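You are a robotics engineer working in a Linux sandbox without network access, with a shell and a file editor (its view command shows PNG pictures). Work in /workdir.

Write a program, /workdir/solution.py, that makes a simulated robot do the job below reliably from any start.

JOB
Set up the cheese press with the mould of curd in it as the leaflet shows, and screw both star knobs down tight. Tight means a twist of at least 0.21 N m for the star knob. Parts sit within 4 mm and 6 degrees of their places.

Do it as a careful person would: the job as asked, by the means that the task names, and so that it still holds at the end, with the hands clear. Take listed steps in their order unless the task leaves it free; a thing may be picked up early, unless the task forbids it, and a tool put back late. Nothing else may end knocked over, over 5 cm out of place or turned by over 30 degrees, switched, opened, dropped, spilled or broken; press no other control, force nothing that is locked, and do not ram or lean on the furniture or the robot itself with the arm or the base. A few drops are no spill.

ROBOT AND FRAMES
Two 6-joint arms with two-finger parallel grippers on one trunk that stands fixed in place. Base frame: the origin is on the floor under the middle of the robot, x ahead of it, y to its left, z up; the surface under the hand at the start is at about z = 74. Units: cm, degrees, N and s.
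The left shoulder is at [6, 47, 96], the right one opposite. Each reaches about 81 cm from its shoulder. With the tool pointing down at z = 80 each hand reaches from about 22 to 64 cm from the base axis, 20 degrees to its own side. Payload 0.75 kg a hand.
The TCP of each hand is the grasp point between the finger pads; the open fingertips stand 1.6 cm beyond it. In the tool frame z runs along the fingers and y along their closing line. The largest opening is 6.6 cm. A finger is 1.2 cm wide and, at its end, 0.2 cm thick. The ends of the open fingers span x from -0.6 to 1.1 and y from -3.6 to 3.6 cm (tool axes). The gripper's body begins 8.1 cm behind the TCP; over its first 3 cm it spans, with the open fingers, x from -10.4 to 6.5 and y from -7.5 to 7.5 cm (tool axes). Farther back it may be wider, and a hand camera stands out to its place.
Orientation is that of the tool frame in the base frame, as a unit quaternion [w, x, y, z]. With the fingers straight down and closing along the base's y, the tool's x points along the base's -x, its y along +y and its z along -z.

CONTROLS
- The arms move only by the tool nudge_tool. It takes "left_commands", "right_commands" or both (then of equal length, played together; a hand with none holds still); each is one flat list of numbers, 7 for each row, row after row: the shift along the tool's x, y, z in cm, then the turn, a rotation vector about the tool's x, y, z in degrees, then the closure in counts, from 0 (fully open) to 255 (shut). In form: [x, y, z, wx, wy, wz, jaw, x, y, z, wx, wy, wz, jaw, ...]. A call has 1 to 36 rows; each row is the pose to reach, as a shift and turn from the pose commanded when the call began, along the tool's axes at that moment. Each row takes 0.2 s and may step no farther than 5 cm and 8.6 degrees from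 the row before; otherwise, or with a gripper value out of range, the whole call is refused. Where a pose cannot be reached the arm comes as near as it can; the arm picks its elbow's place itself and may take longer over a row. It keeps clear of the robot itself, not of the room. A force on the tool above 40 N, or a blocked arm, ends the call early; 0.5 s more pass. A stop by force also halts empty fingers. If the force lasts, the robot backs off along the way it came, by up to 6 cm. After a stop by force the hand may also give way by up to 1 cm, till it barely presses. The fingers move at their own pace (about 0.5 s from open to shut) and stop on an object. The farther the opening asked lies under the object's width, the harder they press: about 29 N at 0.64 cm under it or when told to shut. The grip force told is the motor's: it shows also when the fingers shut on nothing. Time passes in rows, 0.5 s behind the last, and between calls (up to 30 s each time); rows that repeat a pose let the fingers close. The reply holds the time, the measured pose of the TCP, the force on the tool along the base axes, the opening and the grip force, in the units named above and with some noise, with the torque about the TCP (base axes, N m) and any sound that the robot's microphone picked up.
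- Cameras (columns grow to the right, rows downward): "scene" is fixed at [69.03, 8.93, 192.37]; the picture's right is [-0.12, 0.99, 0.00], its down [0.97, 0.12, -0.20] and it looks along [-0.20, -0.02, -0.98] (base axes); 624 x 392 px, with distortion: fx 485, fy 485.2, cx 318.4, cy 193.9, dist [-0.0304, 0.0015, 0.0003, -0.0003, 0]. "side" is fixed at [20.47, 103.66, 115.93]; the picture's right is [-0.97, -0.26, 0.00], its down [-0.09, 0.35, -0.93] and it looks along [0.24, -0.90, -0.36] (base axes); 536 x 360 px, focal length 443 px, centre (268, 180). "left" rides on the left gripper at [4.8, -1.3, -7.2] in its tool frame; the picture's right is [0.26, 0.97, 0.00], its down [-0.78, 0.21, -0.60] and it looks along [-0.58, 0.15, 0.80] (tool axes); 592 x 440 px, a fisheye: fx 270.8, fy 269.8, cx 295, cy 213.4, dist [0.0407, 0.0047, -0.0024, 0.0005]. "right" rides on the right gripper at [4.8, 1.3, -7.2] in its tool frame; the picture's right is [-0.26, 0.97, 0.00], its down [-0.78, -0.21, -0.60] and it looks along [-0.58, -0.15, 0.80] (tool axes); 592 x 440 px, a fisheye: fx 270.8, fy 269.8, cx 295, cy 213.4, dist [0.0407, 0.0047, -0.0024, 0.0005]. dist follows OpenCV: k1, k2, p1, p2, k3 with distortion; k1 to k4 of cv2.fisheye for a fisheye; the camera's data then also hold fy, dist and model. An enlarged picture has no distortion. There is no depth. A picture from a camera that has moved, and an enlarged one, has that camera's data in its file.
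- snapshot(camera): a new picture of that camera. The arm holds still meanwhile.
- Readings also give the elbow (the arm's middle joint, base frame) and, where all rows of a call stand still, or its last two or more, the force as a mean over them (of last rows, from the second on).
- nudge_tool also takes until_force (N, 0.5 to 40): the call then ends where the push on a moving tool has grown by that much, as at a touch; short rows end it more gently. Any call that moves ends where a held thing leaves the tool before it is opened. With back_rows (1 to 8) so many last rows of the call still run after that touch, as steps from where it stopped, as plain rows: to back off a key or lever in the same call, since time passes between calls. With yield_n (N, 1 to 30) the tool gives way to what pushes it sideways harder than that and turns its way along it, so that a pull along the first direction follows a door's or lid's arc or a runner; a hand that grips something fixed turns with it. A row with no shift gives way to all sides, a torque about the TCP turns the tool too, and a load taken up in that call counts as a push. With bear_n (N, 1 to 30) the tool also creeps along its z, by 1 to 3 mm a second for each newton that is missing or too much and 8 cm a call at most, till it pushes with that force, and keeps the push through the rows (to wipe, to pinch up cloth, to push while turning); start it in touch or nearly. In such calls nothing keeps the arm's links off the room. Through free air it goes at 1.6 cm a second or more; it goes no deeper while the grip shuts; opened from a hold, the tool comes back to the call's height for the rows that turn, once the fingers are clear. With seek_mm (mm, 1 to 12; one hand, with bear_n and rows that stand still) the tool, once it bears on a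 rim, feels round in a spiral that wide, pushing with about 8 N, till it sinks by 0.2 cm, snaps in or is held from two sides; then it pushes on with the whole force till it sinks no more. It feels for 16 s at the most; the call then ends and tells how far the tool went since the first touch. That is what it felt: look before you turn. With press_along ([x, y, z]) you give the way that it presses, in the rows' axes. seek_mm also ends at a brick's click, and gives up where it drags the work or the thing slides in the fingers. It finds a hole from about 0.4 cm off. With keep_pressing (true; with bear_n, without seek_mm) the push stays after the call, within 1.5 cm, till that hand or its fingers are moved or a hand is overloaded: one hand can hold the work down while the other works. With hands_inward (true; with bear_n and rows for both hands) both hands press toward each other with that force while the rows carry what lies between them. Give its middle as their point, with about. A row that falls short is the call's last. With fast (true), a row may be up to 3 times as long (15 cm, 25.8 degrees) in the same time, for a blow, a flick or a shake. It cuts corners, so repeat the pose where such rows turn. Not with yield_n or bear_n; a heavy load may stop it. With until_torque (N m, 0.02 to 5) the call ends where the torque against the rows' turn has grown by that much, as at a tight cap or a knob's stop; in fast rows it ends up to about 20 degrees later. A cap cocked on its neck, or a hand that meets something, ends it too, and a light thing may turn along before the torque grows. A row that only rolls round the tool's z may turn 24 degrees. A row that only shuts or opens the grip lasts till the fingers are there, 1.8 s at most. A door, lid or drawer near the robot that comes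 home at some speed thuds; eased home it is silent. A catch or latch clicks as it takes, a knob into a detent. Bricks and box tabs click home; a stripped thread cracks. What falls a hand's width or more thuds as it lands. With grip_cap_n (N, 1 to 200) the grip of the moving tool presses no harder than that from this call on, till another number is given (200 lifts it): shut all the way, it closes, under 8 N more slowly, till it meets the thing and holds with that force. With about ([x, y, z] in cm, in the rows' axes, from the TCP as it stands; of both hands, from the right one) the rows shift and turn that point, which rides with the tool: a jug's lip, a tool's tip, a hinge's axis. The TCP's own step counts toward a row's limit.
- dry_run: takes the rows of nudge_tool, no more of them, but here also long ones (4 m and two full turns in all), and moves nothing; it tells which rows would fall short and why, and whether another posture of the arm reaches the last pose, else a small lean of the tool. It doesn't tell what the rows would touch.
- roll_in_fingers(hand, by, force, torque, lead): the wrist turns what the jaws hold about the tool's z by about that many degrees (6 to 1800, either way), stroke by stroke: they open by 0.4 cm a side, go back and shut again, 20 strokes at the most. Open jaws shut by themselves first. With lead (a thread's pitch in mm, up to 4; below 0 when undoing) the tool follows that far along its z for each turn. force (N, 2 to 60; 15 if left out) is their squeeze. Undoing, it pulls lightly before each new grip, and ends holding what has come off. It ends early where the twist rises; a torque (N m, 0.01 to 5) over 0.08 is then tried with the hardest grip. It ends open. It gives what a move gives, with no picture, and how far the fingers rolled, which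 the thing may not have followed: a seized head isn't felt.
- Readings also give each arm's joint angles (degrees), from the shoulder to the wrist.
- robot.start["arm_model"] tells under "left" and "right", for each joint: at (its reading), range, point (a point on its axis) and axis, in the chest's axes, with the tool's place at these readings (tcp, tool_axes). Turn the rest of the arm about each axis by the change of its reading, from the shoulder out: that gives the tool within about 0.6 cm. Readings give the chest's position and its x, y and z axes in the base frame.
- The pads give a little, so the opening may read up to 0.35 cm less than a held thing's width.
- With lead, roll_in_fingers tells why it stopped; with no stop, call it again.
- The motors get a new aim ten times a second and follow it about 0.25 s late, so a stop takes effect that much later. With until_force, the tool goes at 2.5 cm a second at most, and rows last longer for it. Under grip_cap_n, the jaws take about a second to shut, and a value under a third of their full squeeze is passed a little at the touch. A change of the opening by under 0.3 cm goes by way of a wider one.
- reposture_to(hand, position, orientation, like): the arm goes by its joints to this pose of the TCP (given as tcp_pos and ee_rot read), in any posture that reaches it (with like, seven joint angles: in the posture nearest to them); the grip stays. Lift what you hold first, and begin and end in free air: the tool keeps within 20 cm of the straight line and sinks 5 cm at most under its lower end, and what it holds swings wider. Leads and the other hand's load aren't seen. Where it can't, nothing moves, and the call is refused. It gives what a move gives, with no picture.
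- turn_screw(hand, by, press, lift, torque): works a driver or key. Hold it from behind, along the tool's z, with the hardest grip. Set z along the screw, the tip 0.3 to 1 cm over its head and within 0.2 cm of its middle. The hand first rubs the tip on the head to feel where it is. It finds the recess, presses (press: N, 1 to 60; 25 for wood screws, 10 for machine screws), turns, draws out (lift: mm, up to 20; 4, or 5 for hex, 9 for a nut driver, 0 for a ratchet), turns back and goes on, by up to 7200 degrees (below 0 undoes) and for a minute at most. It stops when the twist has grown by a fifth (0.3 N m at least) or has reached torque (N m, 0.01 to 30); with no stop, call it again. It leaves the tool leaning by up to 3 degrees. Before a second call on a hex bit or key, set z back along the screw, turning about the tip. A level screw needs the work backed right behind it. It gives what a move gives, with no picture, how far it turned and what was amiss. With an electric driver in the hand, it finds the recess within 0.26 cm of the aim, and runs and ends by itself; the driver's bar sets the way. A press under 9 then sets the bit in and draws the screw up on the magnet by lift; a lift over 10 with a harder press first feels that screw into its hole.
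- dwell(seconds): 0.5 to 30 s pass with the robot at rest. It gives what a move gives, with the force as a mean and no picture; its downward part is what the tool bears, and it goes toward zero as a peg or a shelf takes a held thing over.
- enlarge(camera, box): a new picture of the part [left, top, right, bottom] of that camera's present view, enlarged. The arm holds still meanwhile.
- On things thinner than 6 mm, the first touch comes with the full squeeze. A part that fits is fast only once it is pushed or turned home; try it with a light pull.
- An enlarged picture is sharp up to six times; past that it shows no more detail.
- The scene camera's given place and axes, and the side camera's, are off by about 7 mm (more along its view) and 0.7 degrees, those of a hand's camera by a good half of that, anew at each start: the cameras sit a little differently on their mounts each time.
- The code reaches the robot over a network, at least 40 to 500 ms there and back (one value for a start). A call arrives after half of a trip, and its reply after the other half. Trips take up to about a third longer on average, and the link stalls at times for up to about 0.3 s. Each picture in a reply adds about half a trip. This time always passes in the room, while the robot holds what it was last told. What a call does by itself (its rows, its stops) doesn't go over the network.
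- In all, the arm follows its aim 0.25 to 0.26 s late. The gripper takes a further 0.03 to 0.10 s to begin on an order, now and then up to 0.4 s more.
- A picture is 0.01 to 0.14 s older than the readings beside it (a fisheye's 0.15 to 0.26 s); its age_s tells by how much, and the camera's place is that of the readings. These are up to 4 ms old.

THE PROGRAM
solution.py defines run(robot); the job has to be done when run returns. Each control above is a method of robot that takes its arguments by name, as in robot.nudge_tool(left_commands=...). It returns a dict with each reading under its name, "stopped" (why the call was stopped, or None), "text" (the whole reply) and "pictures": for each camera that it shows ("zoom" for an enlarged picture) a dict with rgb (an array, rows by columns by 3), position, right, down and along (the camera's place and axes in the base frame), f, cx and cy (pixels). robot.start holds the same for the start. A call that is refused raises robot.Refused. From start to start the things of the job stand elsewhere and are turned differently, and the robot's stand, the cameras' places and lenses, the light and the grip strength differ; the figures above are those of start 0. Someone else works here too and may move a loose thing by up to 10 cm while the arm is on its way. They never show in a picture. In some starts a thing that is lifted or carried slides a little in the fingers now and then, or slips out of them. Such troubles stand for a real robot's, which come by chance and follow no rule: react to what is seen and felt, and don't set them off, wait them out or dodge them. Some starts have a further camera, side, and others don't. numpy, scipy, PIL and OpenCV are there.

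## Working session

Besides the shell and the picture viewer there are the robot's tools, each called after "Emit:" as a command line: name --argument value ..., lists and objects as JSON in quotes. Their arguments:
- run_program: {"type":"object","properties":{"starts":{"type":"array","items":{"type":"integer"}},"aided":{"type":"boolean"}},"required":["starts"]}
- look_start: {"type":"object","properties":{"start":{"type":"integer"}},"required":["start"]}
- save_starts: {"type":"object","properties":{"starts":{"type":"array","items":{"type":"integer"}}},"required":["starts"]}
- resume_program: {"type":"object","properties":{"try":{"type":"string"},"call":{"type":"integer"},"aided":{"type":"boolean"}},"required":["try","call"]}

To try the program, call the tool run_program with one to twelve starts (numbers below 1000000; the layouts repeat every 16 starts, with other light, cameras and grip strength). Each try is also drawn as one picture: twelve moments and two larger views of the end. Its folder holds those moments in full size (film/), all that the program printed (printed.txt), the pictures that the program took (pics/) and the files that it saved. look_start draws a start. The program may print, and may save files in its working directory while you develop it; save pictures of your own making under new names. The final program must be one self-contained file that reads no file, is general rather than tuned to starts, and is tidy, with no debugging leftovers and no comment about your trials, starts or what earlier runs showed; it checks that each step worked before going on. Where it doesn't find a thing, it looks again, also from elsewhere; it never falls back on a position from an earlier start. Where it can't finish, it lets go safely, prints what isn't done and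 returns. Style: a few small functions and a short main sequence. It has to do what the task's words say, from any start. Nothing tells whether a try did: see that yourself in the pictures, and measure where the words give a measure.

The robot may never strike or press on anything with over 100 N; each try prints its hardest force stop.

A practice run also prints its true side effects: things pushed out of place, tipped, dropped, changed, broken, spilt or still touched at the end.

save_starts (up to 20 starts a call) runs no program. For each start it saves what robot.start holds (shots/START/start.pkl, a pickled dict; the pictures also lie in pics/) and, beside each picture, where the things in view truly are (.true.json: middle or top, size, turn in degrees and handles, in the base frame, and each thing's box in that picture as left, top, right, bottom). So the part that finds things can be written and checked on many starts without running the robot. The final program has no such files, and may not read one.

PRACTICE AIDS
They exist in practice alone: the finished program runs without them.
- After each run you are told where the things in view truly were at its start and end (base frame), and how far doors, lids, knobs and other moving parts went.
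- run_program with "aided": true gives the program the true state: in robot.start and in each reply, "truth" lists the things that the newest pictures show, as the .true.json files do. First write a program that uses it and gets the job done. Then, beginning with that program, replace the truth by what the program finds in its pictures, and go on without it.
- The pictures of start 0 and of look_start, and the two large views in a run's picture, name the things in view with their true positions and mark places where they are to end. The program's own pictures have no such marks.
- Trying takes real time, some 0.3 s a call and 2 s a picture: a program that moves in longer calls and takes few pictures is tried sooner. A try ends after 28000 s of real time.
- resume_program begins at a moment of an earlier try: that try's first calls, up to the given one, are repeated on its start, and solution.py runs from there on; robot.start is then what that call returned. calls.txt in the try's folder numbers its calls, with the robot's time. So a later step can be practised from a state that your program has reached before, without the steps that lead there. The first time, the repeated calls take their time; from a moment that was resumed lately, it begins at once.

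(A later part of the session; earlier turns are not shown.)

Emit:
run_program --starts '[59,61,64,65,66,67,68,70,71,73,74,79]'

```text
start 59: the program ran to its end; ended at 1644 s after 913 calls; force stops 0; side effects: none; picture: runs/031_start59/film.png
truly, at the start (base frame, cm): press base middle [42.1, 7.7, 85.2], turned -21.0 degrees; whey pan middle [36.9, 35.6, 75.2], turned 29.0 degrees; draining grid middle [59.2, 34.9, 76.1], turned -82.0 degrees; cheese mould middle [29.6, -12.5, 77.6], turned 73.0 degrees; follower middle [28.3, -27.5, 76.0], turned -144.0 degrees; pressing block middle [66.7, -14.3, 76.8], turned -64.0 degrees; cross bar middle [48.0, 56.5, 75.0], turned -7.0 degrees; spring middle [70.1, -24.0, 75.6], turned -45.0 degrees; brass washer middle [56.5, -21.2, 76.0], turned -78.0 degrees; spring middle [40.5, -15.6, 75.6], turned 29.0 degrees; brass washer middle [51.6, -22.2, 76.0], turned -78.0 degrees; star knob middle [45.6, -8.5, 75.1], turned 107.0 degrees; star knob middle [44.8, -38.2, 75.1], turned 137.0 degrees; peg board middle [54.1, -22.2, 75.2], turned -168.0 degrees
truly, at the end (base frame, cm): press base middle [42.1, 7.8, 85.2], turned -21.0 degrees; whey pan middle [42.3, 7.7, 78.3], turned -21.0 degrees; draining grid middle [42.2, 7.7, 79.5], turned 159.0 degrees; cheese mould middle [42.0, 7.6, 81.8], turned 87.0 degrees; follower middle [41.9, 7.5, 85.2], turned 151.0 degrees; pressing block middle [41.9, 7.6, 86.8], turned -40.0 degrees; cross bar middle [42.1, 7.7, 90.6], turned -21.0 degrees; spring middle [51.5, 4.1, 93.2], turned -57.0 degrees; brass washer middle [32.7, 11.3, 95.0], turned -73.0 degrees; spring middle [32.8, 11.4, 93.2], turned -24.0 degrees; brass washer middle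 [51.5, 4.1, 95.0], turned -117.0 degrees; star knob middle [51.5, 4.2, 96.4], turned 88.0 degrees; star knob middle [32.8, 11.3, 96.4], turned 124.0 degrees; gingerbread ridge middle [41.7, -80.0, 77.1], turned -90.0 degrees; gingerbread wall middle [46.1, -80.0, 78.3], turned -90.0 degrees; gingerbread roof middle [32.2, -80.0, 75.4], turned -90.0 degrees
Setback: the mould is not in the fingers.
Setback: the cross bar is not seen where it should be.
The press is set up and both star knobs are tight.

start 61: the program ran to its end; ended at 1831 s after 918 calls; force stops 0; side effects: none; picture: runs/031_start61/film.png
truly, at the start (base frame, cm): press base middle [47.7, -8.2, 85.2], turned 14.0 degrees; whey pan middle [47.3, 18.6, 75.2], turned -85.0 degrees; draining grid middle [65.8, 15.2, 76.1], turned -83.0 degrees; cheese mould middle [45.5, -29.2, 77.6], turned 177.0 degrees; follower middle [78.6, -40.1, 76.0], turned 175.0 degrees; pressing block middle [32.2, -39.3, 76.8], turned 68.0 degrees; cross bar middle [63.8, 34.3, 75.0], turned -23.0 degrees; spring middle [54.3, -61.7, 75.6], turned -127.0 degrees; brass washer middle [60.0, -44.6, 76.0], turned -91.0 degrees; spring middle [47.9, -45.7, 75.6], turned 53.0 degrees; brass washer middle [55.0, -44.5, 76.0], turned -91.0 degrees; star knob middle [60.9, -32.2, 75.1], turned -161.0 degrees; star knob middle [59.5, -23.2, 75.1], turned -3.0 degrees; peg board middle [57.5, -45.1, 75.2], turned 179.0 degrees
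truly, at the end (base frame, cm): press base middle [47.7, -8.2, 85.2], turned 13.0 degrees; whey pan middle [47.8, -8.3, 78.3], turned 13.0 degrees; draining grid middle [48.0, -8.4, 79.6], turned -167.0 degrees; cheese mould middle [47.9, -8.3, 81.8], turned -172.0 degrees; follower middle [47.9, -8.2, 85.2], turned -97.0 degrees; pressing block middle [47.9, -8.1, 86.8], turned 97.0 degrees; cross bar middle [47.7, -8.2, 90.6], turned -166.0 degrees; spring middle [38.0, -10.5, 93.1], turned -70.0 degrees; brass washer middle [38.0, -10.6, 94.9], turned -52.0 degrees; spring middle [57.5, -5.8, 93.4], turned 35.0 degrees; brass washer middle [57.4, -6.0, 95.2], turned -156.0 degrees; star knob middle [38.0, -10.5, 96.3], turned -113.0 degrees; star knob middle [57.5, -5.9, 96.6], turned 11.0 degrees; folded green t-shirt middle [46.2, 75.5, 77.1], turned -89.0 degrees; folded green t-shirt middle [46.5, 76.0, 75.0], turned -91.0 degrees; gingerbread roof middle [37.2, -100.0, 75.4], turned -90.0 degrees
The press is set up and both star knobs are tight.

start 64: the program ran to its end; ended at 1625 s after 973 calls; force stops 0; side effects: none; picture: runs/031_start64/film.png
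truly, at the start (base frame, cm): press base middle [51.7, 9.1, 85.2], turned -95.0 degrees; whey pan middle [39.0, 34.9, 75.2], turned 7.0 degrees; draining grid middle [59.7, 36.3, 76.1], turned -81.0 degrees; cheese mould middle [73.1, -33.5, 77.6], turned -21.0 degrees; follower middle [37.7, -28.2, 76.0], turned -100.0 degrees; pressing block middle [29.5, -9.1, 76.8], turned -40.0 degrees; cross bar middle [42.2, 50.5, 75.0], turned -16.0 degrees; spring middle [39.3, -4.4, 75.6], turned -119.0 degrees; brass washer middle [58.1, -16.8, 76.0], turned -97.0 degrees; spring middle [66.0, 11.5, 75.6], turned -151.0 degrees; brass washer middle [53.1, -16.2, 76.0], turned -97.0 degrees; star knob middle [67.9, -21.1, 75.1], turned 33.0 degrees; star knob middle [37.5, -14.4, 75.1], turned 32.0 degrees; peg board middle [55.6, -17.0, 75.2], turned 173.0 degrees
truly, at the end (base frame, cm): press base middle [51.6, 9.1, 85.2], turned -95.0 degrees; whey pan middle [51.6, 9.1, 78.3], turned -95.0 degrees; draining grid middle [51.8, 9.0, 79.5], turned -95.0 degrees; cheese mould middle [51.7, 9.1, 81.8], turned 34.0 degrees; follower middle [51.7, 9.0, 85.2], turned -46.0 degrees; pressing block middle [51.8, 9.0, 86.8], turned -15.0 degrees; cross bar middle [51.6, 9.0, 90.6], turned 85.0 degrees; spring middle [50.9, -1.0, 93.2], turned -125.0 degrees; brass washer middle [50.8, -0.9, 95.0], turned -60.0 degrees; spring middle [52.6, 19.0, 93.2], turned 178.0 degrees; brass washer middle [52.5, 19.0, 95.0], turned -17.0 degrees; star knob middle [50.8, -0.9, 96.4], turned -26.0 degrees; star knob middle [52.5, 19.0, 96.4], turned 16.0 degrees; gingerbread roof middle [37.2, -80.0, 75.4], turned -90.0 degrees; gingerbread ridge middle [46.7, -80.0, 77.1], turned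 -90.0 degrees; gingerbread wall middle [51.1, -80.0, 78.3], turned -90.0 degrees
The press is set up and both star knobs are tight.

start 65: the program ran to its end; ended at 1335 s after 836 calls; force stops 0; side effects: none; picture: runs/031_start65/film.png
truly, at the start (base frame, cm): press base middle [43.9, -6.5, 85.2], turned 5.0 degrees; whey pan middle [42.1, 17.7, 75.2], turned -119.0 degrees; draining grid middle [64.2, 22.2, 76.1], turned -108.0 degrees; cheese mould middle [31.7, -25.2, 77.6], turned 98.0 degrees; follower middle [20.7, -32.2, 76.0], turned -22.0 degrees; pressing block middle [67.0, -40.4, 76.8], turned -114.0 degrees; cross bar middle [46.2, 39.2, 75.0], turned -17.0 degrees; spring middle [56.2, -49.5, 75.6], turned -106.0 degrees; brass washer middle [58.5, -35.4, 76.0], turned -90.0 degrees; spring middle [34.2, -33.9, 75.6], turned -118.0 degrees; brass washer middle [53.5, -35.4, 76.0], turned -90.0 degrees; star knob middle [44.9, -42.4, 75.1], turned 121.0 degrees; star knob middle [59.1, -39.9, 75.9], turned 89.0 degrees; peg board middle [56.0, -35.9, 75.2], turned 180.0 degrees
truly, at the end (base frame, cm): press base middle [43.9, -6.5, 85.2], turned 5.0 degrees; whey pan middle [43.9, -6.4, 78.3], turned -175.0 degrees; draining grid middle [43.8, -6.5, 79.5], turned -175.0 degrees; cheese mould middle [44.0, -6.5, 81.8], turned 105.0 degrees; follower middle [44.0, -6.4, 85.2], turned -49.0 degrees; pressing block middle [44.1, -6.4, 86.8], turned -64.0 degrees; cross bar middle [44.0, -6.4, 90.6], turned 5.0 degrees; spring middle [33.9, -7.3, 93.2], turned -80.0 degrees; brass washer middle [34.0, -7.4, 95.0], turned -66.0 degrees; star knob middle [33.9, -7.4, 96.4], turned 105.0 degrees; star knob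 middle [53.9, -5.6, 96.4], turned 114.0 degrees; folded green t-shirt middle [41.2, 80.5, 77.1], turned -89.0 degrees; folded green t-shirt middle [41.5, 81.0, 75.0], turned -91.0 degrees; gingerbread ridge middle [41.7, -95.0, 77.1], turned -90.0 degrees; gingerbread wall middle [46.1, -95.0, 78.3], turned -90.0 degrees; gingerbread roof middle [32.2, -95.0, 75.4], turned -90.0 degrees
The press is set up and both star knobs are tight.

start 66: the program ran to its end; ended at 1564 s after 950 calls; force stops 0; side effects: none; picture: runs/031_start66/film.png
truly, at the start (base frame, cm): press base middle [53.3, -9.2, 85.2], turned -88.0 degrees; whey pan middle [33.1, 15.2, 75.2], turned -100.0 degrees; draining grid middle [56.8, 20.7, 76.1], turned -81.0 degrees; cheese mould middle [35.0, -26.4, 77.6], turned 94.0 degrees; follower middle [42.4, -51.8, 76.0], turned -106.0 degrees; pressing block middle [33.2, -12.7, 76.8], turned -58.0 degrees; cross bar middle [60.7, 35.9, 75.0], turned 166.0 degrees; spring middle [72.5, -40.7, 75.6], turned 22.0 degrees; brass washer middle [64.9, -43.7, 76.0], turned -90.0 degrees; spring middle [24.6, -34.1, 75.6], turned -12.0 degrees; brass washer middle [59.9, -43.7, 76.0], turned -90.0 degrees; star knob middle [46.2, -26.8, 75.1], turned -151.0 degrees; star knob middle [60.7, -32.1, 75.1], turned -152.0 degrees; gingerbread roof middle [37.2, -100.0, 75.4], turned -90.0 degrees; gingerbread ridge middle [46.7, -100.0, 77.1], turned -90.0 degrees; gingerbread wall middle [51.1, -100.0, 78.3], turned -90.0 degrees
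truly, at the end (base frame, cm): press base middle [53.3, -9.2, 85.2], turned -88.0 degrees; whey pan middle [53.2, -9.1, 78.3], turned -88.0 degrees; draining grid middle [53.3, -9.2, 79.5], turned -88.0 degrees; cheese mould middle [53.3, -9.1, 81.8], turned 94.0 degrees; follower middle [53.4, -9.0, 85.2], turned -44.0 degrees; pressing block middle [53.4, -9.0, 86.8], turned -72.0 degrees; cross bar middle [53.3, -9.2, 90.6], turned 92.0 degrees; spring middle [53.6, -19.2, 93.2], turned 52.0 degrees; brass washer middle [53.7, -19.2, 95.0], turned -67.0 degrees; spring middle [52.9, 0.7, 93.2], turned 138.0 degrees; brass washer middle [52.9, 0.8, 95.0], turned 7.0 degrees; star knob middle [52.9, 0.8, 96.4], turned 145.0 degrees; star knob middle [53.6, -19.2, 96.4], turned 103.0 degrees; folded green t-shirt middle [46.2, 75.5, 77.1], turned -89.0 degrees; folded green t-shirt middle [46.5, 76.0, 75.0], turned -91.0 degrees
The press is set up and both star knobs are tight.

start 67: the program ran to its end; ended at 1652 s after 847 calls; force stops 0; side effects: none; picture: runs/031_start67/film.png
truly, at the start (base frame, cm): press base middle [41.0, -11.6, 85.2], turned -168.0 degrees; whey pan middle [38.4, 17.1, 75.2], turned 75.0 degrees; draining grid middle [69.1, 17.0, 76.1], turned -68.0 degrees; cheese mould middle [42.7, -28.7, 77.6], turned -177.0 degrees; follower middle [31.3, -31.2, 76.0], turned 88.0 degrees; pressing block middle [62.4, -56.8, 76.8], turned 2.0 degrees; cross bar middle [51.9, 31.0, 75.0], turned -3.0 degrees; spring middle [60.8, -4.6, 75.6], turned -53.0 degrees; brass washer middle [62.0, -42.0, 76.0], turned -90.0 degrees; spring middle [47.1, -51.4, 75.6], turned 90.0 degrees; brass washer middle [57.0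, -42.0, 76.0], turned -90.0 degrees; star knob middle [65.6, -20.5, 75.1], turned -115.0 degrees; star knob middle [58.3, -29.5, 75.1], turned -176.0 degrees; peg board middle [59.5, -42.5, 75.2], turned 180.0 degrees
truly, at the end (base frame, cm): press base middle [41.0, -11.6, 85.2], turned -168.0 degrees; whey pan middle [41.0, -11.7, 78.3], turned -168.0 degrees; draining grid middle [41.1, -11.8, 79.5], turned -168.0 degrees; cheese mould middle [41.0, -11.6, 81.8], turned -150.0 degrees; follower middle [41.1, -11.5, 85.2], turned 105.0 degrees; pressing block middle [41.1, -11.5, 86.8], turned 58.0 degrees; cross bar middle [41.0, -11.7, 90.6], turned 12.0 degrees; spring middle [50.7, -9.6, 93.2], turned -118.0 degrees; brass washer middle [31.2, -13.8, 95.0], turned -38.0 degrees; brass washer middle [50.8, -9.7, 95.0], turned -54.0 degrees; star knob middle [50.8, -9.6, 96.4], turned 170.0 degrees; star knob middle [31.2, -13.7, 96.4], turned 164.0 degrees; folded green t-shirt middle [46.2, 75.5, 77.1], turned -89.0 degrees; folded green t-shirt middle [46.5, 75.9, 75.0], turned -91.0 degrees
The press is set up and both star knobs are tight.

start 68: the program ran to its end; ended at 1927 s after 1065 calls; force stops 0; side effects: none; picture: runs/031_start68/film.png
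truly, at the start (base frame, cm): press base middle [40.9, -9.9, 85.2], turned 179.0 degrees; whey pan middle [46.2, 17.3, 75.2], turned 32.0 degrees; draining grid middle [62.4, 12.1, 76.1], turned -93.0 degrees; cheese mould middle [47.8, -25.7, 77.6], turned -9.0 degrees; follower middle [60.3, -58.3, 76.0], turned -31.0 degrees; pressing block middle [62.5, -1.9, 76.8], turned -76.0 degrees; cross bar middle [46.9, 35.4, 75.0], turned 29.0 degrees; spring middle [50.4, -44.5, 75.6], turned 32.0 degrees; brass washer middle [65.6, -34.5, 76.0], turned -91.0 degrees; spring middle [55.6, -24.2, 75.6], turned 51.0 degrees; brass washer middle [60.6, -34.4, 76.0], turned -91.0 degrees; star knob middle [38.5, -33.4, 75.1], turned -118.0 degrees; star knob middle [73.0, -49.3, 75.1], turned 42.0 degrees; peg board middle [63.1, -34.9, 75.2], turned 179.0 degrees
truly, at the end (base frame, cm): press base middle [40.9, -9.9, 85.2], turned 179.0 degrees; whey pan middle [41.0, -10.1, 78.3], turned -1.0 degrees; draining grid middle [41.2, -10.2, 79.5], turned 179.0 degrees; cheese mould middle [41.2, -10.0, 81.8], turned 5.0 degrees; follower middle [41.3, -10.1, 85.2], turned 42.0 degrees; pressing block middle [41.2, -10.1, 86.8], turned -33.0 degrees; cross bar middle [40.9, -9.9, 90.5], turned -1.0 degrees; spring middle [50.9, -10.1, 93.2], turned 79.0 degrees; brass washer middle [50.9, -10.2, 95.1], turned -56.0 degrees; spring middle [30.9, -9.8, 93.1], turned 66.0 degrees; brass washer middle [30.9, -9.7, 94.9], turned -57.0 degrees; star knob middle [30.9, -9.7, 96.3], turned -51.0 degrees; star knob middle [50.9, -10.1, 96.5], turned 121.0 degrees; folded green t-shirt middle [46.2, 75.5, 77.1], turned -89.0 degrees; folded green t-shirt middle [46.5, 75.9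, 75.0], turned -91.0 degrees
Setback: the follower is not in the fingers.
The press is set up and both star knobs are tight.

start 70: the program ran to its end; ended at 1541 s after 978 calls; force stops 0; side effects: none; picture: runs/031_start70/film.png
truly, at the start (base frame, cm): press base middle [41.7, -7.6, 85.2], turned -18.0 degrees; whey pan middle [39.1, 13.5, 75.2], turned -100.0 degrees; draining grid middle [55.7, 14.0, 76.1], turned -108.0 degrees; cheese mould middle [37.8, -28.7, 77.6], turned -53.0 degrees; follower middle [30.9, -40.6, 76.0], turned -80.0 degrees; pressing block middle [50.1, -24.7, 76.8], turned -124.0 degrees; cross bar middle [47.1, 31.9, 75.0], turned 171.0 degrees; spring middle [41.9, -41.4, 75.6], turned 126.0 degrees; brass washer middle [56.7, -44.8, 76.0], turned -90.0 degrees; spring middle [59.2, -25.8, 75.6], turned 39.0 degrees; brass washer middle [51.7, -44.8, 76.0], turned -90.0 degrees; star knob middle [77.3, -47.1, 75.1], turned -141.0 degrees; star knob middle [68.4, -28.0, 75.1], turned 41.0 degrees; peg board middle [54.2, -45.3, 75.2], turned -180.0 degrees; leaflet middle [77.5, -1.3, 87.3], turned -97.0 degrees
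truly, at the end (base frame, cm): press base middle [41.6, -8.0, 85.2], turned -20.0 degrees; whey pan middle [41.6, -7.9, 78.3], turned 160.0 degrees; draining grid middle [41.7, -8.0, 79.6], turned 160.0 degrees; cheese mould middle [41.8, -8.0, 81.9], turned -31.0 degrees; follower middle [41.8, -7.9, 85.3], turned -54.0 degrees; pressing block middle [41.8, -7.9, 86.9], turned -99.0 degrees; cross bar middle [41.7, -8.0, 90.7], turned -20.0 degrees; spring middle [51.1, -11.4, 93.4], turned -180.0 degrees; brass washer middle [32.1, -4.6, 95.0], turned -45.0 degrees; spring middle [32.1, -4.5, 93.1], turned 79.0 degrees; brass washer middle [51.1, -11.4, 95.2], turned -60.0 degrees; star knob middle [51.0, -11.4, 96.6], turned -36.0 degrees; star knob middle [32.2, -4.6, 96.4], turned -59.0 degrees; folded green t-shirt middle [41.2, 75.5, 77.1], turned -89.0 degrees; folded green t-shirt middle [41.5, 75.9, 75.0], turned -91.0 degrees; gingerbread ridge middle [41.7, -100.0, 77.1], turned -90.0 degrees
Setback: the star knob is not seen where it should be.
The press is set up and both star knobs are tight.

start 71: the program ran to its end; ended at 1880 s after 917 calls; force stops 0; side effects: none; picture: runs/031_start71/film.png
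truly, at the start (base frame, cm): press base middle [44.3, -4.8, 85.2], turned -145.0 degrees; whey pan middle [54.2, 21.2, 75.2], turned -94.0 degrees; draining grid middle [67.0, 21.4, 76.1], turned -88.0 degrees; cheese mould middle [66.6, -13.9, 77.6], turned 113.0 degrees; follower middle [50.7, -44.0, 76.0], turned 95.0 degrees; pressing block middle [66.1, -2.3, 76.8], turned -5.0 degrees; cross bar middle [49.5, 36.0, 75.0], turned -169.0 degrees; spring middle [46.4, -36.6, 75.6], turned 79.0 degrees; brass washer middle [69.8, -40.3, 76.0], turned -78.0 degrees; spring middle [55.0, -30.2, 75.6], turned -176.0 degrees; brass washer middle [64.9, -41.4, 76.0], turned -78.0 degrees; star knob middle [55.3, -24.6, 75.1], turned -155.0 degrees; star knob middle [64.6, -28.2, 75.1], turned 77.0 degrees; peg board middle [67.4, -41.4, 75.2], turned -168.0 degrees
truly, at the end (base frame, cm): press base middle [44.4, -4.8, 85.2], turned -145.0 degrees; whey pan middle [44.4, -4.8, 78.3], turned -145.0 degrees; draining grid middle [44.5, -4.9, 79.5], turned -145.0 degrees; cheese mould middle [44.4, -4.8, 81.8], turned 176.0 degrees; follower middle [44.5, -4.8, 85.2], turned 144.0 degrees; pressing block middle [44.5, -4.8, 86.8], turned 60.0 degrees; cross bar middle [44.4, -4.9, 90.6], turned -145.0 degrees; spring middle [36.2, -10.6, 93.2], turned 116.0 degrees; brass washer middle [52.6, 0.9, 95.0], turned -66.0 degrees; spring middle [52.5, 1.0, 93.2], turned 176.0 degrees; brass washer middle [36.2, -10.6, 95.0], turned -34.0 degrees; star knob middle [52.5, 0.9, 96.4], turned 112.0 degrees; star knob middle [36.2, -10.6, 96.4], turned 87.0 degrees; folded green t-shirt middle [51.2, 80.5, 77.1], turned -89.0 degrees; folded green t-shirt middle [51.5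, 80.9, 75.0], turned -91.0 degrees; gingerbread roof middle [42.2, -95.0, 75.4], turned -90.0 degrees
Setback: the whey pan is not seen where it should be.
The press is set up and both star knobs are tight.

start 73: the program ran to its end; ended at 1654 s after 836 calls; force stops 0; side effects: none; picture: runs/031_start73/film.png
truly, at the start (base frame, cm): press base middle [40.7, 2.4, 85.2], turned 81.0 degrees; whey pan middle [61.3, 24.0, 75.2], turned -91.0 degrees; draining grid middle [63.4, -1.1, 76.1], turned -124.0 degrees; cheese mould middle [45.0, -19.1, 77.6], turned 26.0 degrees; follower middle [48.8, -32.1, 76.0], turned -125.0 degrees; pressing block middle [66.8, -15.8, 76.8], turned 172.0 degrees; cross bar middle [54.7, 48.2, 75.0], turned 166.0 degrees; spring middle [39.1, -28.8, 75.6], turned -167.0 degrees; brass washer middle [67.0, -32.0, 76.0], turned -90.0 degrees; spring middle [65.8, -45.1, 75.6], turned 77.0 degrees; brass washer middle [62.0, -32.0, 76.0], turned -90.0 degrees; star knob middle [73.8, -24.3, 75.1], turned -166.0 degrees; star knob middle [66.8, -23.6, 75.1], turned 67.0 degrees; peg board middle [64.5, -32.5, 75.2], turned 180.0 degrees
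truly, at the end (base frame, cm): press base middle [40.8, 2.4, 85.2], turned 80.0 degrees; whey pan middle [40.8, 2.4, 78.3], turned -100.0 degrees; draining grid middle [40.9, 2.3, 79.5], turned -100.0 degrees; cheese mould middle [40.9, 2.4, 81.8], turned 46.0 degrees; follower middle [40.8, 2.5, 85.2], turned -89.0 degrees; pressing block middle [40.9, 2.5, 86.8], turned 162.0 degrees; cross bar middle [40.7, 2.4, 90.6], turned 80.0 degrees; spring middle [42.4, 12.2, 93.2], turned -121.0 degrees; brass washer middle [42.5, 12.3, 95.0], turned -20.0 degrees; spring middle [39.1, -7.5, 93.2], turned 112.0 degrees; brass washer middle [39.0, -7.4, 95.0], turned -58.0 degrees; star knob middle [42.4, 12.2, 96.4], turned -93.0 degrees; star knob middle [39.1, -7.5, 96.4], turned 84.0 degrees; folded green t-shirt middle [51.2, 85.5, 77.1], turned -89.0 degrees; gingerbread roof middle [42.2, -90.0, 75.4], turned -90.0 degrees; gingerbread ridge middle [51.7, -90.0, 77.1], turned -90.0 degrees
The press is set up and both star knobs are tight.

start 74: the program ran to its end; ended at 1640 s after 972 calls; force stops 0; side effects: none; picture: runs/031_start74/film.png
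truly, at the start (base frame, cm): press base middle [48.0, -2.9, 85.2], turned -96.0 degrees; whey pan middle [47.3, 22.2, 75.2], turned -80.0 degrees; draining grid middle [63.5, 24.4, 76.1], turned -69.0 degrees; cheese mould middle [45.2, -24.5, 77.6], turned 91.0 degrees; follower middle [67.7, -52.5, 76.0], turned 70.0 degrees; pressing block middle [48.7, -38.3, 76.8], turned 67.0 degrees; cross bar middle [57.2, 38.9, 75.0], turned 168.0 degrees; spring middle [41.1, -35.0, 75.6], turned 39.0 degrees; brass washer middle [67.0, -37.0, 76.0], turned -90.0 degrees; spring middle [56.1, -25.2, 75.6], turned 165.0 degrees; brass washer middle [62.0, -37.0, 76.0], turned -90.0 degrees; star knob middle [74.9, -29.6, 75.1], turned 77.0 degrees; star knob middle [55.6, -42.0, 75.1], turned -79.0 degrees; peg board middle [64.5, -37.5, 75.2], turned 180.0 degrees
truly, at the end (base frame, cm): press base middle [48.0, -2.9, 85.2], turned -96.0 degrees; whey pan middle [48.1, -3.0, 78.3], turned -97.0 degrees; draining grid middle [48.1, -2.9, 79.5], turned -97.0 degrees; cheese mould middle [48.1, -2.8, 81.8], turned 114.0 degrees; follower middle [48.2, -2.8, 85.2], turned 125.0 degrees; pressing block middle [48.2, -2.9, 86.8], turned 107.0 degrees; cross bar middle [47.9, -2.9, 90.6], turned 84.0 degrees; spring middle [47.0, -12.9, 93.2], turned 72.0 degrees; brass washer middle [47.0, -12.8, 95.0], turned -45.0 degrees; spring middle [49.1, 7.1, 93.2], turned 137.0 degrees; brass washer middle [49.1, 7.1, 95.0], turned -90.0 degrees; star knob middle [49.1, 7.1, 96.4], turned 55.0 degrees; star knob middle [47.0, -12.8, 96.4], turned -91.0 degrees; folded green t-shirt middle [51.2, 80.5, 77.1], turned -89.0 degrees; folded green t-shirt middle [51.5, 80.9,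 75.0], turned -91.0 degrees; gingerbread roof middle [42.2, -95.0, 75.4], turned -90.0 degrees
Setback: the whey pan is not in the fingers.
The press is set up and both star knobs are tight.

start 79: the program ran to its end; ended at 1840 s after 946 calls; force stops 0; side effects: none; picture: runs/031_start79/film.png
truly, at the start (base frame, cm): press base middle [44.3, 13.4, 85.2], turned 1.0 degrees; whey pan middle [38.2, 32.8, 75.2], turned 120.0 degrees; draining grid middle [70.1, 34.1, 76.1], turned -18.0 degrees; cheese mould middle [34.9, -5.7, 77.6], turned 48.0 degrees; follower middle [43.2, -30.0, 76.0], turned -98.0 degrees; pressing block middle [59.7, -1.3, 76.8], turned 101.0 degrees; cross bar middle [54.1, 48.5, 75.0], turned -6.0 degrees; spring middle [60.5, -34.5, 75.6], turned -164.0 degrees; brass washer middle [62.0, -22.0, 76.0], turned -90.0 degrees; spring middle [73.2, -28.9, 75.6], turned -45.0 degrees; brass washer middle [57.0, -22.0, 76.0], turned -90.0 degrees; star knob middle [47.4, -13.6, 75.1], turned -16.0 degrees; star knob middle [69.2, -21.5, 75.1], turned -17.0 degrees; peg board middle [59.5, -22.5, 75.2], turned 180.0 degrees
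truly, at the end (base frame, cm): press base middle [44.3, 13.4, 85.2], turned 1.0 degrees; whey pan middle [44.2, 13.5, 78.3], turned -179.0 degrees; draining grid middle [44.2, 13.5, 79.5], turned -180.0 degrees; cheese mould middle [44.4, 13.4, 81.8], turned 64.0 degrees; follower middle [44.3, 13.5, 85.2], turned -141.0 degrees; pressing block middle [44.3, 13.6, 86.8], turned 118.0 degrees; cross bar middle [44.3, 13.4, 90.6], turned 1.0 degrees; spring middle [34.4, 13.3, 93.2], turned -170.0 degrees; brass washer middle [54.3, 13.7, 95.0], turned -15.0 degrees; spring middle [54.3, 13.7, 93.2], turned 85.0 degrees; brass washer middle [34.3, 13.3, 95.1], turned -85.0 degrees; star knob middle [34.3, 13.2, 96.4], turned 50.0 degrees; star knob middle [54.3, 13.6, 96.4], turned -138.0 degrees; gingerbread roof middle [37.2, -80.0, 75.4], turned -90.0 degrees; gingerbread ridge middle [46.7, -80.0, 77.1], turned -90.0 degrees; gingerbread wall middle [51.1, -80.0, 78.3], turned -90.0 degrees
The press is set up and both star knobs are tight.
```

```bash
cd /workdir && grep -h "FIRM" runs/031_start61/log.txt && echo && for d in runs/031_start*; do echo $d $(grep -c FIRM $d/log.txt) $(grep TROUBLE $d/log.txt | tr '\n' ';'); done; cat dev/t_bias.py; python3 dev/t_bias.py runs/031*
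```

```text
548 FIRM False False 1633.94 13.94
673 FIRM False False 1619.14 -0.86
702 FIRM False False 348.27 -11.73
731 FIRM True True 66.05 2.96
757 FIRM False False 358.38 -1.62
784 FIRM True True 22.76 3.18
801 FIRM True False 98.05 21.42
825 FIRM True True 21.64 2.42
842 FIRM True True 17.53 0.09
867 FIRM True True 16.23 -0.34
890 FIRM True True 6.54 -0.03
917 FIRM True True 51.88 4.68

runs/031_start59 10 96 TROUBLE the mould is not in the fingers;207 TROUBLE the cross bar is not seen where it should be;
runs/031_start61 12
runs/031_start64 10
runs/031_start65 10
runs/031_start66 10
runs/031_start67 10
runs/031_start68 16 136 TROUBLE the follower is not in the fingers;
runs/031_start70 13 885 TROUBLE the star knob is not seen where it should be;
runs/031_start71 10 37 TROUBLE the whey pan is not seen where it should be;
runs/031_start73 8
runs/031_start74 10 50 TROUBLE the whey pan is not in the fingers;
runs/031_start79 10
import re,sys,glob,numpy as np
from collections import defaultdict
np.set_printoptions(precision=2,suppress=True)
D=defaultdict(list)
for d in sys.argv[1:]:
    try: L=open(d+'/log.txt').read().splitlines()
    except: continue
    for l in L:
        m=re.search(r'PLAN (.*?) \[.*\] (left|right) lean ([\d.]+).* to \[(.*)\]',l)
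        if m: name,side,lean,to=m[1],m[2],float(m[3]),np.array(m[4].split(),float)
        m=re.search(r'LOWER True \[(.*)\] elbow (\S+) F (\S+)',l)
        if m and to[2]>76:
            v=np.array(m[1].split(),float); u=to[:2]-[6,47 if side=='left' else -47]; u/=np.linalg.norm(u)
            D[name].append([v[:2]@u,v[:2]@[-u[1],u[0]]*(1 if side=='left' else -1),v[2],np.linalg.norm(v[:2]),float(m[3]),lean])
for k,v in D.items():
    v=np.array(v); print('%-15s'%k,len(v),'mean',v.mean(0),'sd',v.std(0)[:3],'max',v[:,3].max())
whey pan        12 mean [ 0.01  0.04 -0.01  0.09  8.97  6.67] sd [0.06 0.06 0.09] max 0.1392838827718412
draining grid   12 mean [ 0.13 -0.05  0.15  0.18  6.17 40.42] sd [0.09 0.09 0.08] max 0.32
mould           12 mean [ 0.01 -0.04 -0.01  0.1  10.38  2.92] sd [0.07 0.07 0.05] max 0.1902629759044045
follower        13 mean [ 0.12  0.02  0.12  0.15  9.68 14.62] sd [0.06 0.09 0.07] max 0.260768096208106
pressing block  12 mean [ 0.08 -0.    0.01  0.13  6.03 23.75] sd [0.08 0.08 0.07] max 0.2707397274136177
cross bar       12 mean [ 0.06  0.01 -0.02  0.1   9.12  6.25] sd [0.06 0.07 0.08] max 0.16552945357246848
spring          24 mean [ 0.05  0.03 -0.08  0.13  4.36 22.71] sd [0.1  0.09 0.22] max 0.3624913792078372
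washer          24 mean [-0.02  0.01 -0.04  0.09  0.93 22.08] sd [0.07 0.07 0.14] max 0.24020824298928628
star knob       25 mean [-0.02 -0.01  0.11  0.08  6.75 26.2 ] sd [0.07 0.06 0.14] max 0.22090722034374521
```

```bash
cd /workdir && grep -n "PLAN\|LOWER\|PUT\|TROUBLE\|STOPPED\|TEXT\|PRESS\|CHECKP" runs/031_start68/log.txt | cut -c1-220 | head -60
```

```text
12: 33 CHECKPOINT 33 ready
13: 33 PLAN whey pan [45.18 15.99 74.  ] left lean 10.0 cost 7.88 grip [-3.48  5.36  2.48] to [ 39.94 -11.31  77.1 ]
30: 52 PRESS 0.88 265 True [-0.    0.    0.    0.    0.    0.01]
43: 60 LOWER True [-0.01  0.02 -0.06] elbow 45.5 F 4.0
50: 64 PUT 2
51: 64 CHECKPOINT 64 whey pan
52: 64 PLAN draining grid [61.47 10.74 74.  ] left lean 45.0 cost 45.49 grip [-5.88  1.58  3.59] to [ 39.94 -11.31  77.5 ]
68: 81 PRESS 0.88 352 True [0.   0.   0.   0.   0.   0.01]
84: 98 LOWER True [-0.03 -0.21  0.19] elbow 80.5 F 8.3
91:102 PUT 3
92:102 CHECKPOINT 102 draining grid
93:102 PLAN mould [ 46.85 -27.1   74.  ] right lean 0.0 cost 0.55 grip [-1.67 -3.6   7.35] to [ 39.94 -11.31  78.3 ]
109:115 PRESS 0.83 233 True [-0.   -0.    0.    0.    0.   -0.01]
124:125 LOWER True [-0.01 -0.14 -0.11] elbow 84.7 F 4.9
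131:129 PUT 4
132:129 CHECKPOINT 129 mould
133:129 PLAN follower [ 59.38 -59.73  74.  ] right lean 0.0 cost 1.26 grip [-0.3  -0.17  3.8 ] to [ 39.94 -11.31  83.3 ]
143:136 TROUBLE the follower is not in the fingers
147:139 PRESS 0.88 411 True [ 0. -0.  0.  0.  0.  0.]
149:145 PLAN follower [ 65.  -65.5  74. ] right lean 15.0 cost 9.14 grip [-0.55  0.    3.68] to [ 39.94 -11.31  83.3 ]
167:161 PRESS 0.84 230 True [-0.   -0.    0.    0.    0.   -0.01]
181:176 LOWER True [0.04 0.12 0.05] elbow 88.7 F 8.5
188:180 PUT 5
189:180 CHECKPOINT 180 follower
190:180 PLAN pressing block [61.56 -3.29 74.  ] right lean 55.0 cost 41.04 grip [-0.15 -0.25  4.83] to [ 39.94 -11.31  84.1 ]
207:194 PRESS 0.85 354 True [ 0.   -0.01  0.    0.    0.    0.02]
221:205 LOWER True [-0.05  0.04  0.04] elbow 96.3 F 5.2
228:209 PUT 6
229:209 CHECKPOINT 209 pressing block
230:209 PLAN cross bar [45.89 34.16 74.  ] left lean 0.0 cost 0.98 grip [6.35 0.   2.2 ] to [31.  4. 74.]
253:227 LOWER True [ 0.02 -0.05 -0.01] elbow 70.6 F 8.2
256:229 PUT 6
257:229 PLAN cross bar [31.  4. 74.] right lean 0.0 cost 0.92 grip [-3.65  0.    2.2 ] to [ 39.94 -11.31  89.75]
273:242 PRESS 0.81 278 True [ 0.   -0.    0.    0.    0.    0.01]
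288:258 LOWER True [ 0.08  0.1  -0.04] elbow 76.5 F 7.8
295:262 PUT 7
296:262 CHECKPOINT 262 cross bar
297:262 PLAN spring [ 54.69 -25.64  74.  ] right lean 0.0 cost 1.04 grip [-0.18 -0.3   3.  ] to [ 29.95 -11.2   91.75]
315:279 PRESS 0.88 276 True [ 0. -0.  0.  0.  0. -0.]
329:291 LOWER True [ 0.02 -0.03  0.12] elbow 87.0 F 3.9
336:296 PUT 8
337:296 CHECKPOINT 296 spring
338:296 PLAN spring [ 49.43 -45.94  74.  ] right lean 20.0 cost 11.68 grip [-0.43  0.43  2.83] to [ 49.94 -11.41  91.75]
354:313 PRESS 0.69 283 True [-0. -0.  0.  0.  0. -0.]
368:324 LOWER True [ 0.04 -0.05  0.04] elbow 63.6 F 0.9
375:329 PUT 9
376:329 CHECKPOINT 329 spring
377:329 PLAN washer [ 59.69 -35.85  75.8 ] right lean 0.0 cost 1.27 grip [-0.18 -0.3   1.3 ] to [ 29.95 -11.2   94.95]
394:347 PRESS 0.86 276 True [-0.   -0.    0.    0.    0.    0.01]
406:357 LOWER True [-0.02  0.   -0.17] elbow 83.1 F 2.2
413:362 PUT 10
414:362 CHECKPOINT 362 washer
415:362 PLAN washer [ 64.69 -35.91  75.8 ] right lean 20.0 cost 10.8 grip [-0.04 -0.02  1.35] to [ 49.94 -11.41  94.95]
433:378 PRESS 0.71 280 True [-0. -0.  0.  0.  0.  0.]
444:389 LOWER True [ 0.01 -0.11  0.09] elbow 57.3 F 1.1
451:394 PUT 11
452:394 CHECKPOINT 394 washer
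453:394 PLAN star knob [ 37.54 -34.82  74.  ] right lean 0.0 cost 1.41 grip [-0.18 -0.3   2.6 ] to [ 29.95 -11.2   96.05]
473:409 PRESS 0.82 276 True [-0.    0.    0.    0.    0.    0.01]
488:417 LOWER True [0.   0.   0.08] elbow 77.9 F 14.4
```

```bash
cd /workdir && grep -n "PLAN\|LOWER\|PUT\|TROUBLE\|STOPPED\|TEXT\|PRESS\|CHECKP\|FIRM\|PULL" runs/031_start70/log.txt | cut -c1-220 | head -120
```

```text
12: 33 CHECKPOINT 33 ready
13: 33 PLAN whey pan [37.78 12.54 74.  ] left lean 5.0 cost 5.98 grip [-3.42  5.36  2.52] to [40.49 -8.55 77.1 ]
31: 52 PRESS 0.8 402 True [ 0.05  0.01  0.    0.    0.   -0.  ]
44: 64 LOWER True [0.08 0.03 0.07] elbow 42.5 F 15.8
51: 68 PUT 2
52: 68 CHECKPOINT 68 whey pan
53: 68 PLAN draining grid [54.41 13.09 74.  ] left lean 30.0 cost 38.41 grip [-5.88  1.45  3.8 ] to [40.49 -8.55 77.5 ]
70: 85 PRESS 0.79 425 True [0.01 0.01 0.   0.   0.   0.01]
84: 97 LOWER True [ 0.04 -0.2   0.17] elbow 64.0 F 10.7
91:101 PUT 3
92:101 CHECKPOINT 101 draining grid
93:101 PLAN mould [ 36.58 -29.61  74.  ] right lean 0.0 cost 1.17 grip [-3.95 -0.35  7.35] to [40.49 -8.55 78.3 ]
110:120 PRESS 0.81 419 True [0.01 0.01 0.   0.   0.   0.  ]
125:130 LOWER True [-0.05 -0.02 -0.05] elbow 79.4 F 12.9
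132:134 PUT 4
133:134 CHECKPOINT 134 mould
134:134 PLAN follower [ 29.8  -41.62  74.  ] right lean 0.0 cost 2.0 grip [-0.25 -0.25  3.8 ] to [40.49 -8.55 83.3 ]
150:148 PRESS 0.79 390 True [ 0.    0.01  0.    0.    0.   -0.01]
163:156 LOWER True [0.02 0.16 0.11] elbow 65.5 F 15.3
170:160 PUT 5
171:160 CHECKPOINT 160 follower
172:160 PLAN pressing block [ 48.94 -25.64  74.  ] right lean 0.0 cost 0.7 grip [-0.34  0.09  4.8 ] to [40.49 -8.55 84.1 ]
188:175 PRESS 0.72 408 True [ 0.    0.02  0.    0.    0.   -0.01]
204:192 LOWER True [0.09 0.06 0.03] elbow 63.3 F 9.9
211:197 PUT 6
212:197 CHECKPOINT 197 pressing block
213:197 PLAN cross bar [45.72 30.93 74.  ] left lean 0.0 cost 1.62 grip [-4.35  0.    2.2 ] to [27.  8. 74.]
236:217 LOWER True [-0.07 -0.07 -0.04] elbow 88.6 F 13.7
239:219 PUT 6
240:219 PLAN cross bar [27.  8. 74.] right lean 0.0 cost 1.43 grip [-3.65  0.    2.2 ] to [40.49 -8.55 89.75]
256:232 PRESS 0.73 382 True [ 0.    0.02  0.    0.    0.   -0.01]
271:248 LOWER True [ 0.04  0.14 -0.08] elbow 65.5 F 12.1
278:252 PUT 7
279:252 CHECKPOINT 252 cross bar
280:252 PLAN spring [ 40.87 -42.41  74.  ] right lean 20.0 cost 12.12 grip [-0.43  0.43  2.83] to [ 50.03 -11.57  91.75]
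297:272 PRESS 0.77 352 True [ 0.    0.01  0.    0.    0.   -0.03]
311:286 LOWER True [ 0.1  -0.06 -0.02] elbow 66.0 F 8.8
318:291 PUT 8
319:291 CHECKPOINT 291 spring
320:291 PLAN spring [ 58.16 -26.77  74.  ] right lean 0.0 cost 1.09 grip [-0.25 -0.25  3.  ] to [30.96 -5.53 91.75]
336:306 PRESS 0.7 342 True [ 0.01  0.01  0.    0.    0.   -0.  ]
350:323 LOWER True [-0.1  -0.09 -0.41] elbow 72.3 F 2.2
357:328 PUT 9
358:328 CHECKPOINT 328 spring
359:328 PLAN washer [ 50.66 -45.89  75.8 ] right lean 20.0 cost 11.59 grip [-0.61  0.35  1.11] to [ 50.03 -11.57  94.95]
375:343 PRESS 0.77 344 True [ 0.    0.01  0.    0.    0.   -0.02]
387:358 LOWER True [-0.02  0.03  0.19] elbow 65.4 F 0.8
394:363 PUT 10
395:363 CHECKPOINT 363 washer
396:363 PLAN washer [ 55.68 -45.85  75.8 ] right lean 0.0 cost 1.29 grip [0.34 0.09 1.3 ] to [30.96 -5.53 94.95]
413:380 PRESS 0.64 331 True [ 0.    0.01  0.    0.    0.   -0.02]
424:394 LOWER True [-0.24 -0.01  0.02] elbow 60.0 F 0.3
431:399 PUT 11
432:399 CHECKPOINT 399 washer
433:399 PLAN star knob [ 76.31 -48.15  74.  ] right lean 45.0 cost 36.22 grip [-0.46  0.    2.55] to [ 50.03 -11.57  96.05]
455:416 PRESS 0.83 334 True [ 0.01  0.01  0.    0.    0.   -0.02]
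470:430 LOWER True [-0.02  0.03  0.05] elbow 63.0 F 4.6
471:432 PULL 98.71 -0.04 [4.7, 3.3, -10.9]
474:435 PUT 12
475:435 CHECKPOINT 435 star knob
476:435 PLAN star knob [ 67.32 -28.91  74.  ] right lean 25.0 cost 15.39 grip [-0.11  0.    2.65] to [30.96 -5.53 96.05]
499:454 PRESS 0.72 326 True [ 0.    0.01  0.    0.    0.   -0.03]
514:464 LOWER True [0.06 0.   0.24] elbow 85.2 F 7.4
515:466 PULL 98.79 0.03 [3.8, 5.5, -17.6]
518:469 PUT 13
519:469 CHECKPOINT 469 star knob
576:523 STOPPED nudge_tool stopped in row 18 (right hand): the torque grew by the amount asked; the commanded pose is now the measured one
585:532 STOPPED nudge_tool stopped in row 30 (right hand): the torque grew by the amount asked; the commanded pose is now the measured one
593:539 FIRM False False 1646.49 26.49
713:661 FIRM False False 1585.8 25.8
734:681 STOPPED nudge_tool stopped in row 13 (right hand): the torque grew by the amount asked; the commanded pose is now the measured one
754:700 FIRM False False 328.34 28.34
775:717 STOPPED nudge_tool stopped in row 4 (right hand): the torque grew by the amount asked; the commanded pose is now the measured one
786:724 FIRM True False 116.84 -19.93
799:733 STOPPED nudge_tool stopped in row 21 (right hand): the torque grew by the amount asked; the commanded pose is now the measured one
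812:746 STOPPED nudge_tool stopped in row 20 (right hand): the torque grew by the amount asked; the commanded pose is now the measured one
825:755 FIRM True True 297.75 -3.81
838:764 STOPPED nudge_tool stopped in row 3 (right hand): the torque grew by the amount asked; the commanded pose is now the measured one
850:772 FIRM True True 4.42 0.63
863:781 STOPPED nudge_tool stopped in row 14 (right hand): the torque grew by the amount asked; the commanded pose is now the measured one
867:785 TEXT right hand out of reach, approached as far as the arm can: row 1 (row 1: the arm can't take that pose from this posture; short by 0.0 cm and 3.0 degrees)
876:789 FIRM True True 52.4 0.0
929:858 STOPPED nudge_tool stopped in row 16 (right hand): the held thing left the tool; the commanded pose is now the measured one
933:861 FIRM False False 304.01 4.01
946:872 STOPPED nudge_tool stopped in row 3 (right hand): the torque grew by the amount asked; the commanded pose is now the measured one
958:880 FIRM True True 4.39 -0.02
966:885 TROUBLE the star knob is not seen where it should be
969:887 PRESS 0.84 321 False [-0.03  0.43  0.    0.    0.   -2.26]
983:905 STOPPED nudge_tool stopped in row 3 (right hand): the torque grew by the amount asked; the commanded pose is now the measured one
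999:917 FIRM True True 14.18 -0.01
1012:931 STOPPED nudge_tool stopped in row 3 (right hand): the torque grew by the amount asked; the commanded pose is now the measured one
1023:938 FIRM True True 2.33 0.1
1036:948 STOPPED nudge_tool stopped in row 3 (right hand): the torque grew by the amount asked; the commanded pose is now the measured one
1047:955 FIRM True True 1.86 -0.01
1060:964 STOPPED nudge_tool stopped in row 3 (right hand): the torque grew by the amount asked; the commanded pose is now the measured one
1077:977 FIRM True True 17.38 1.44
```

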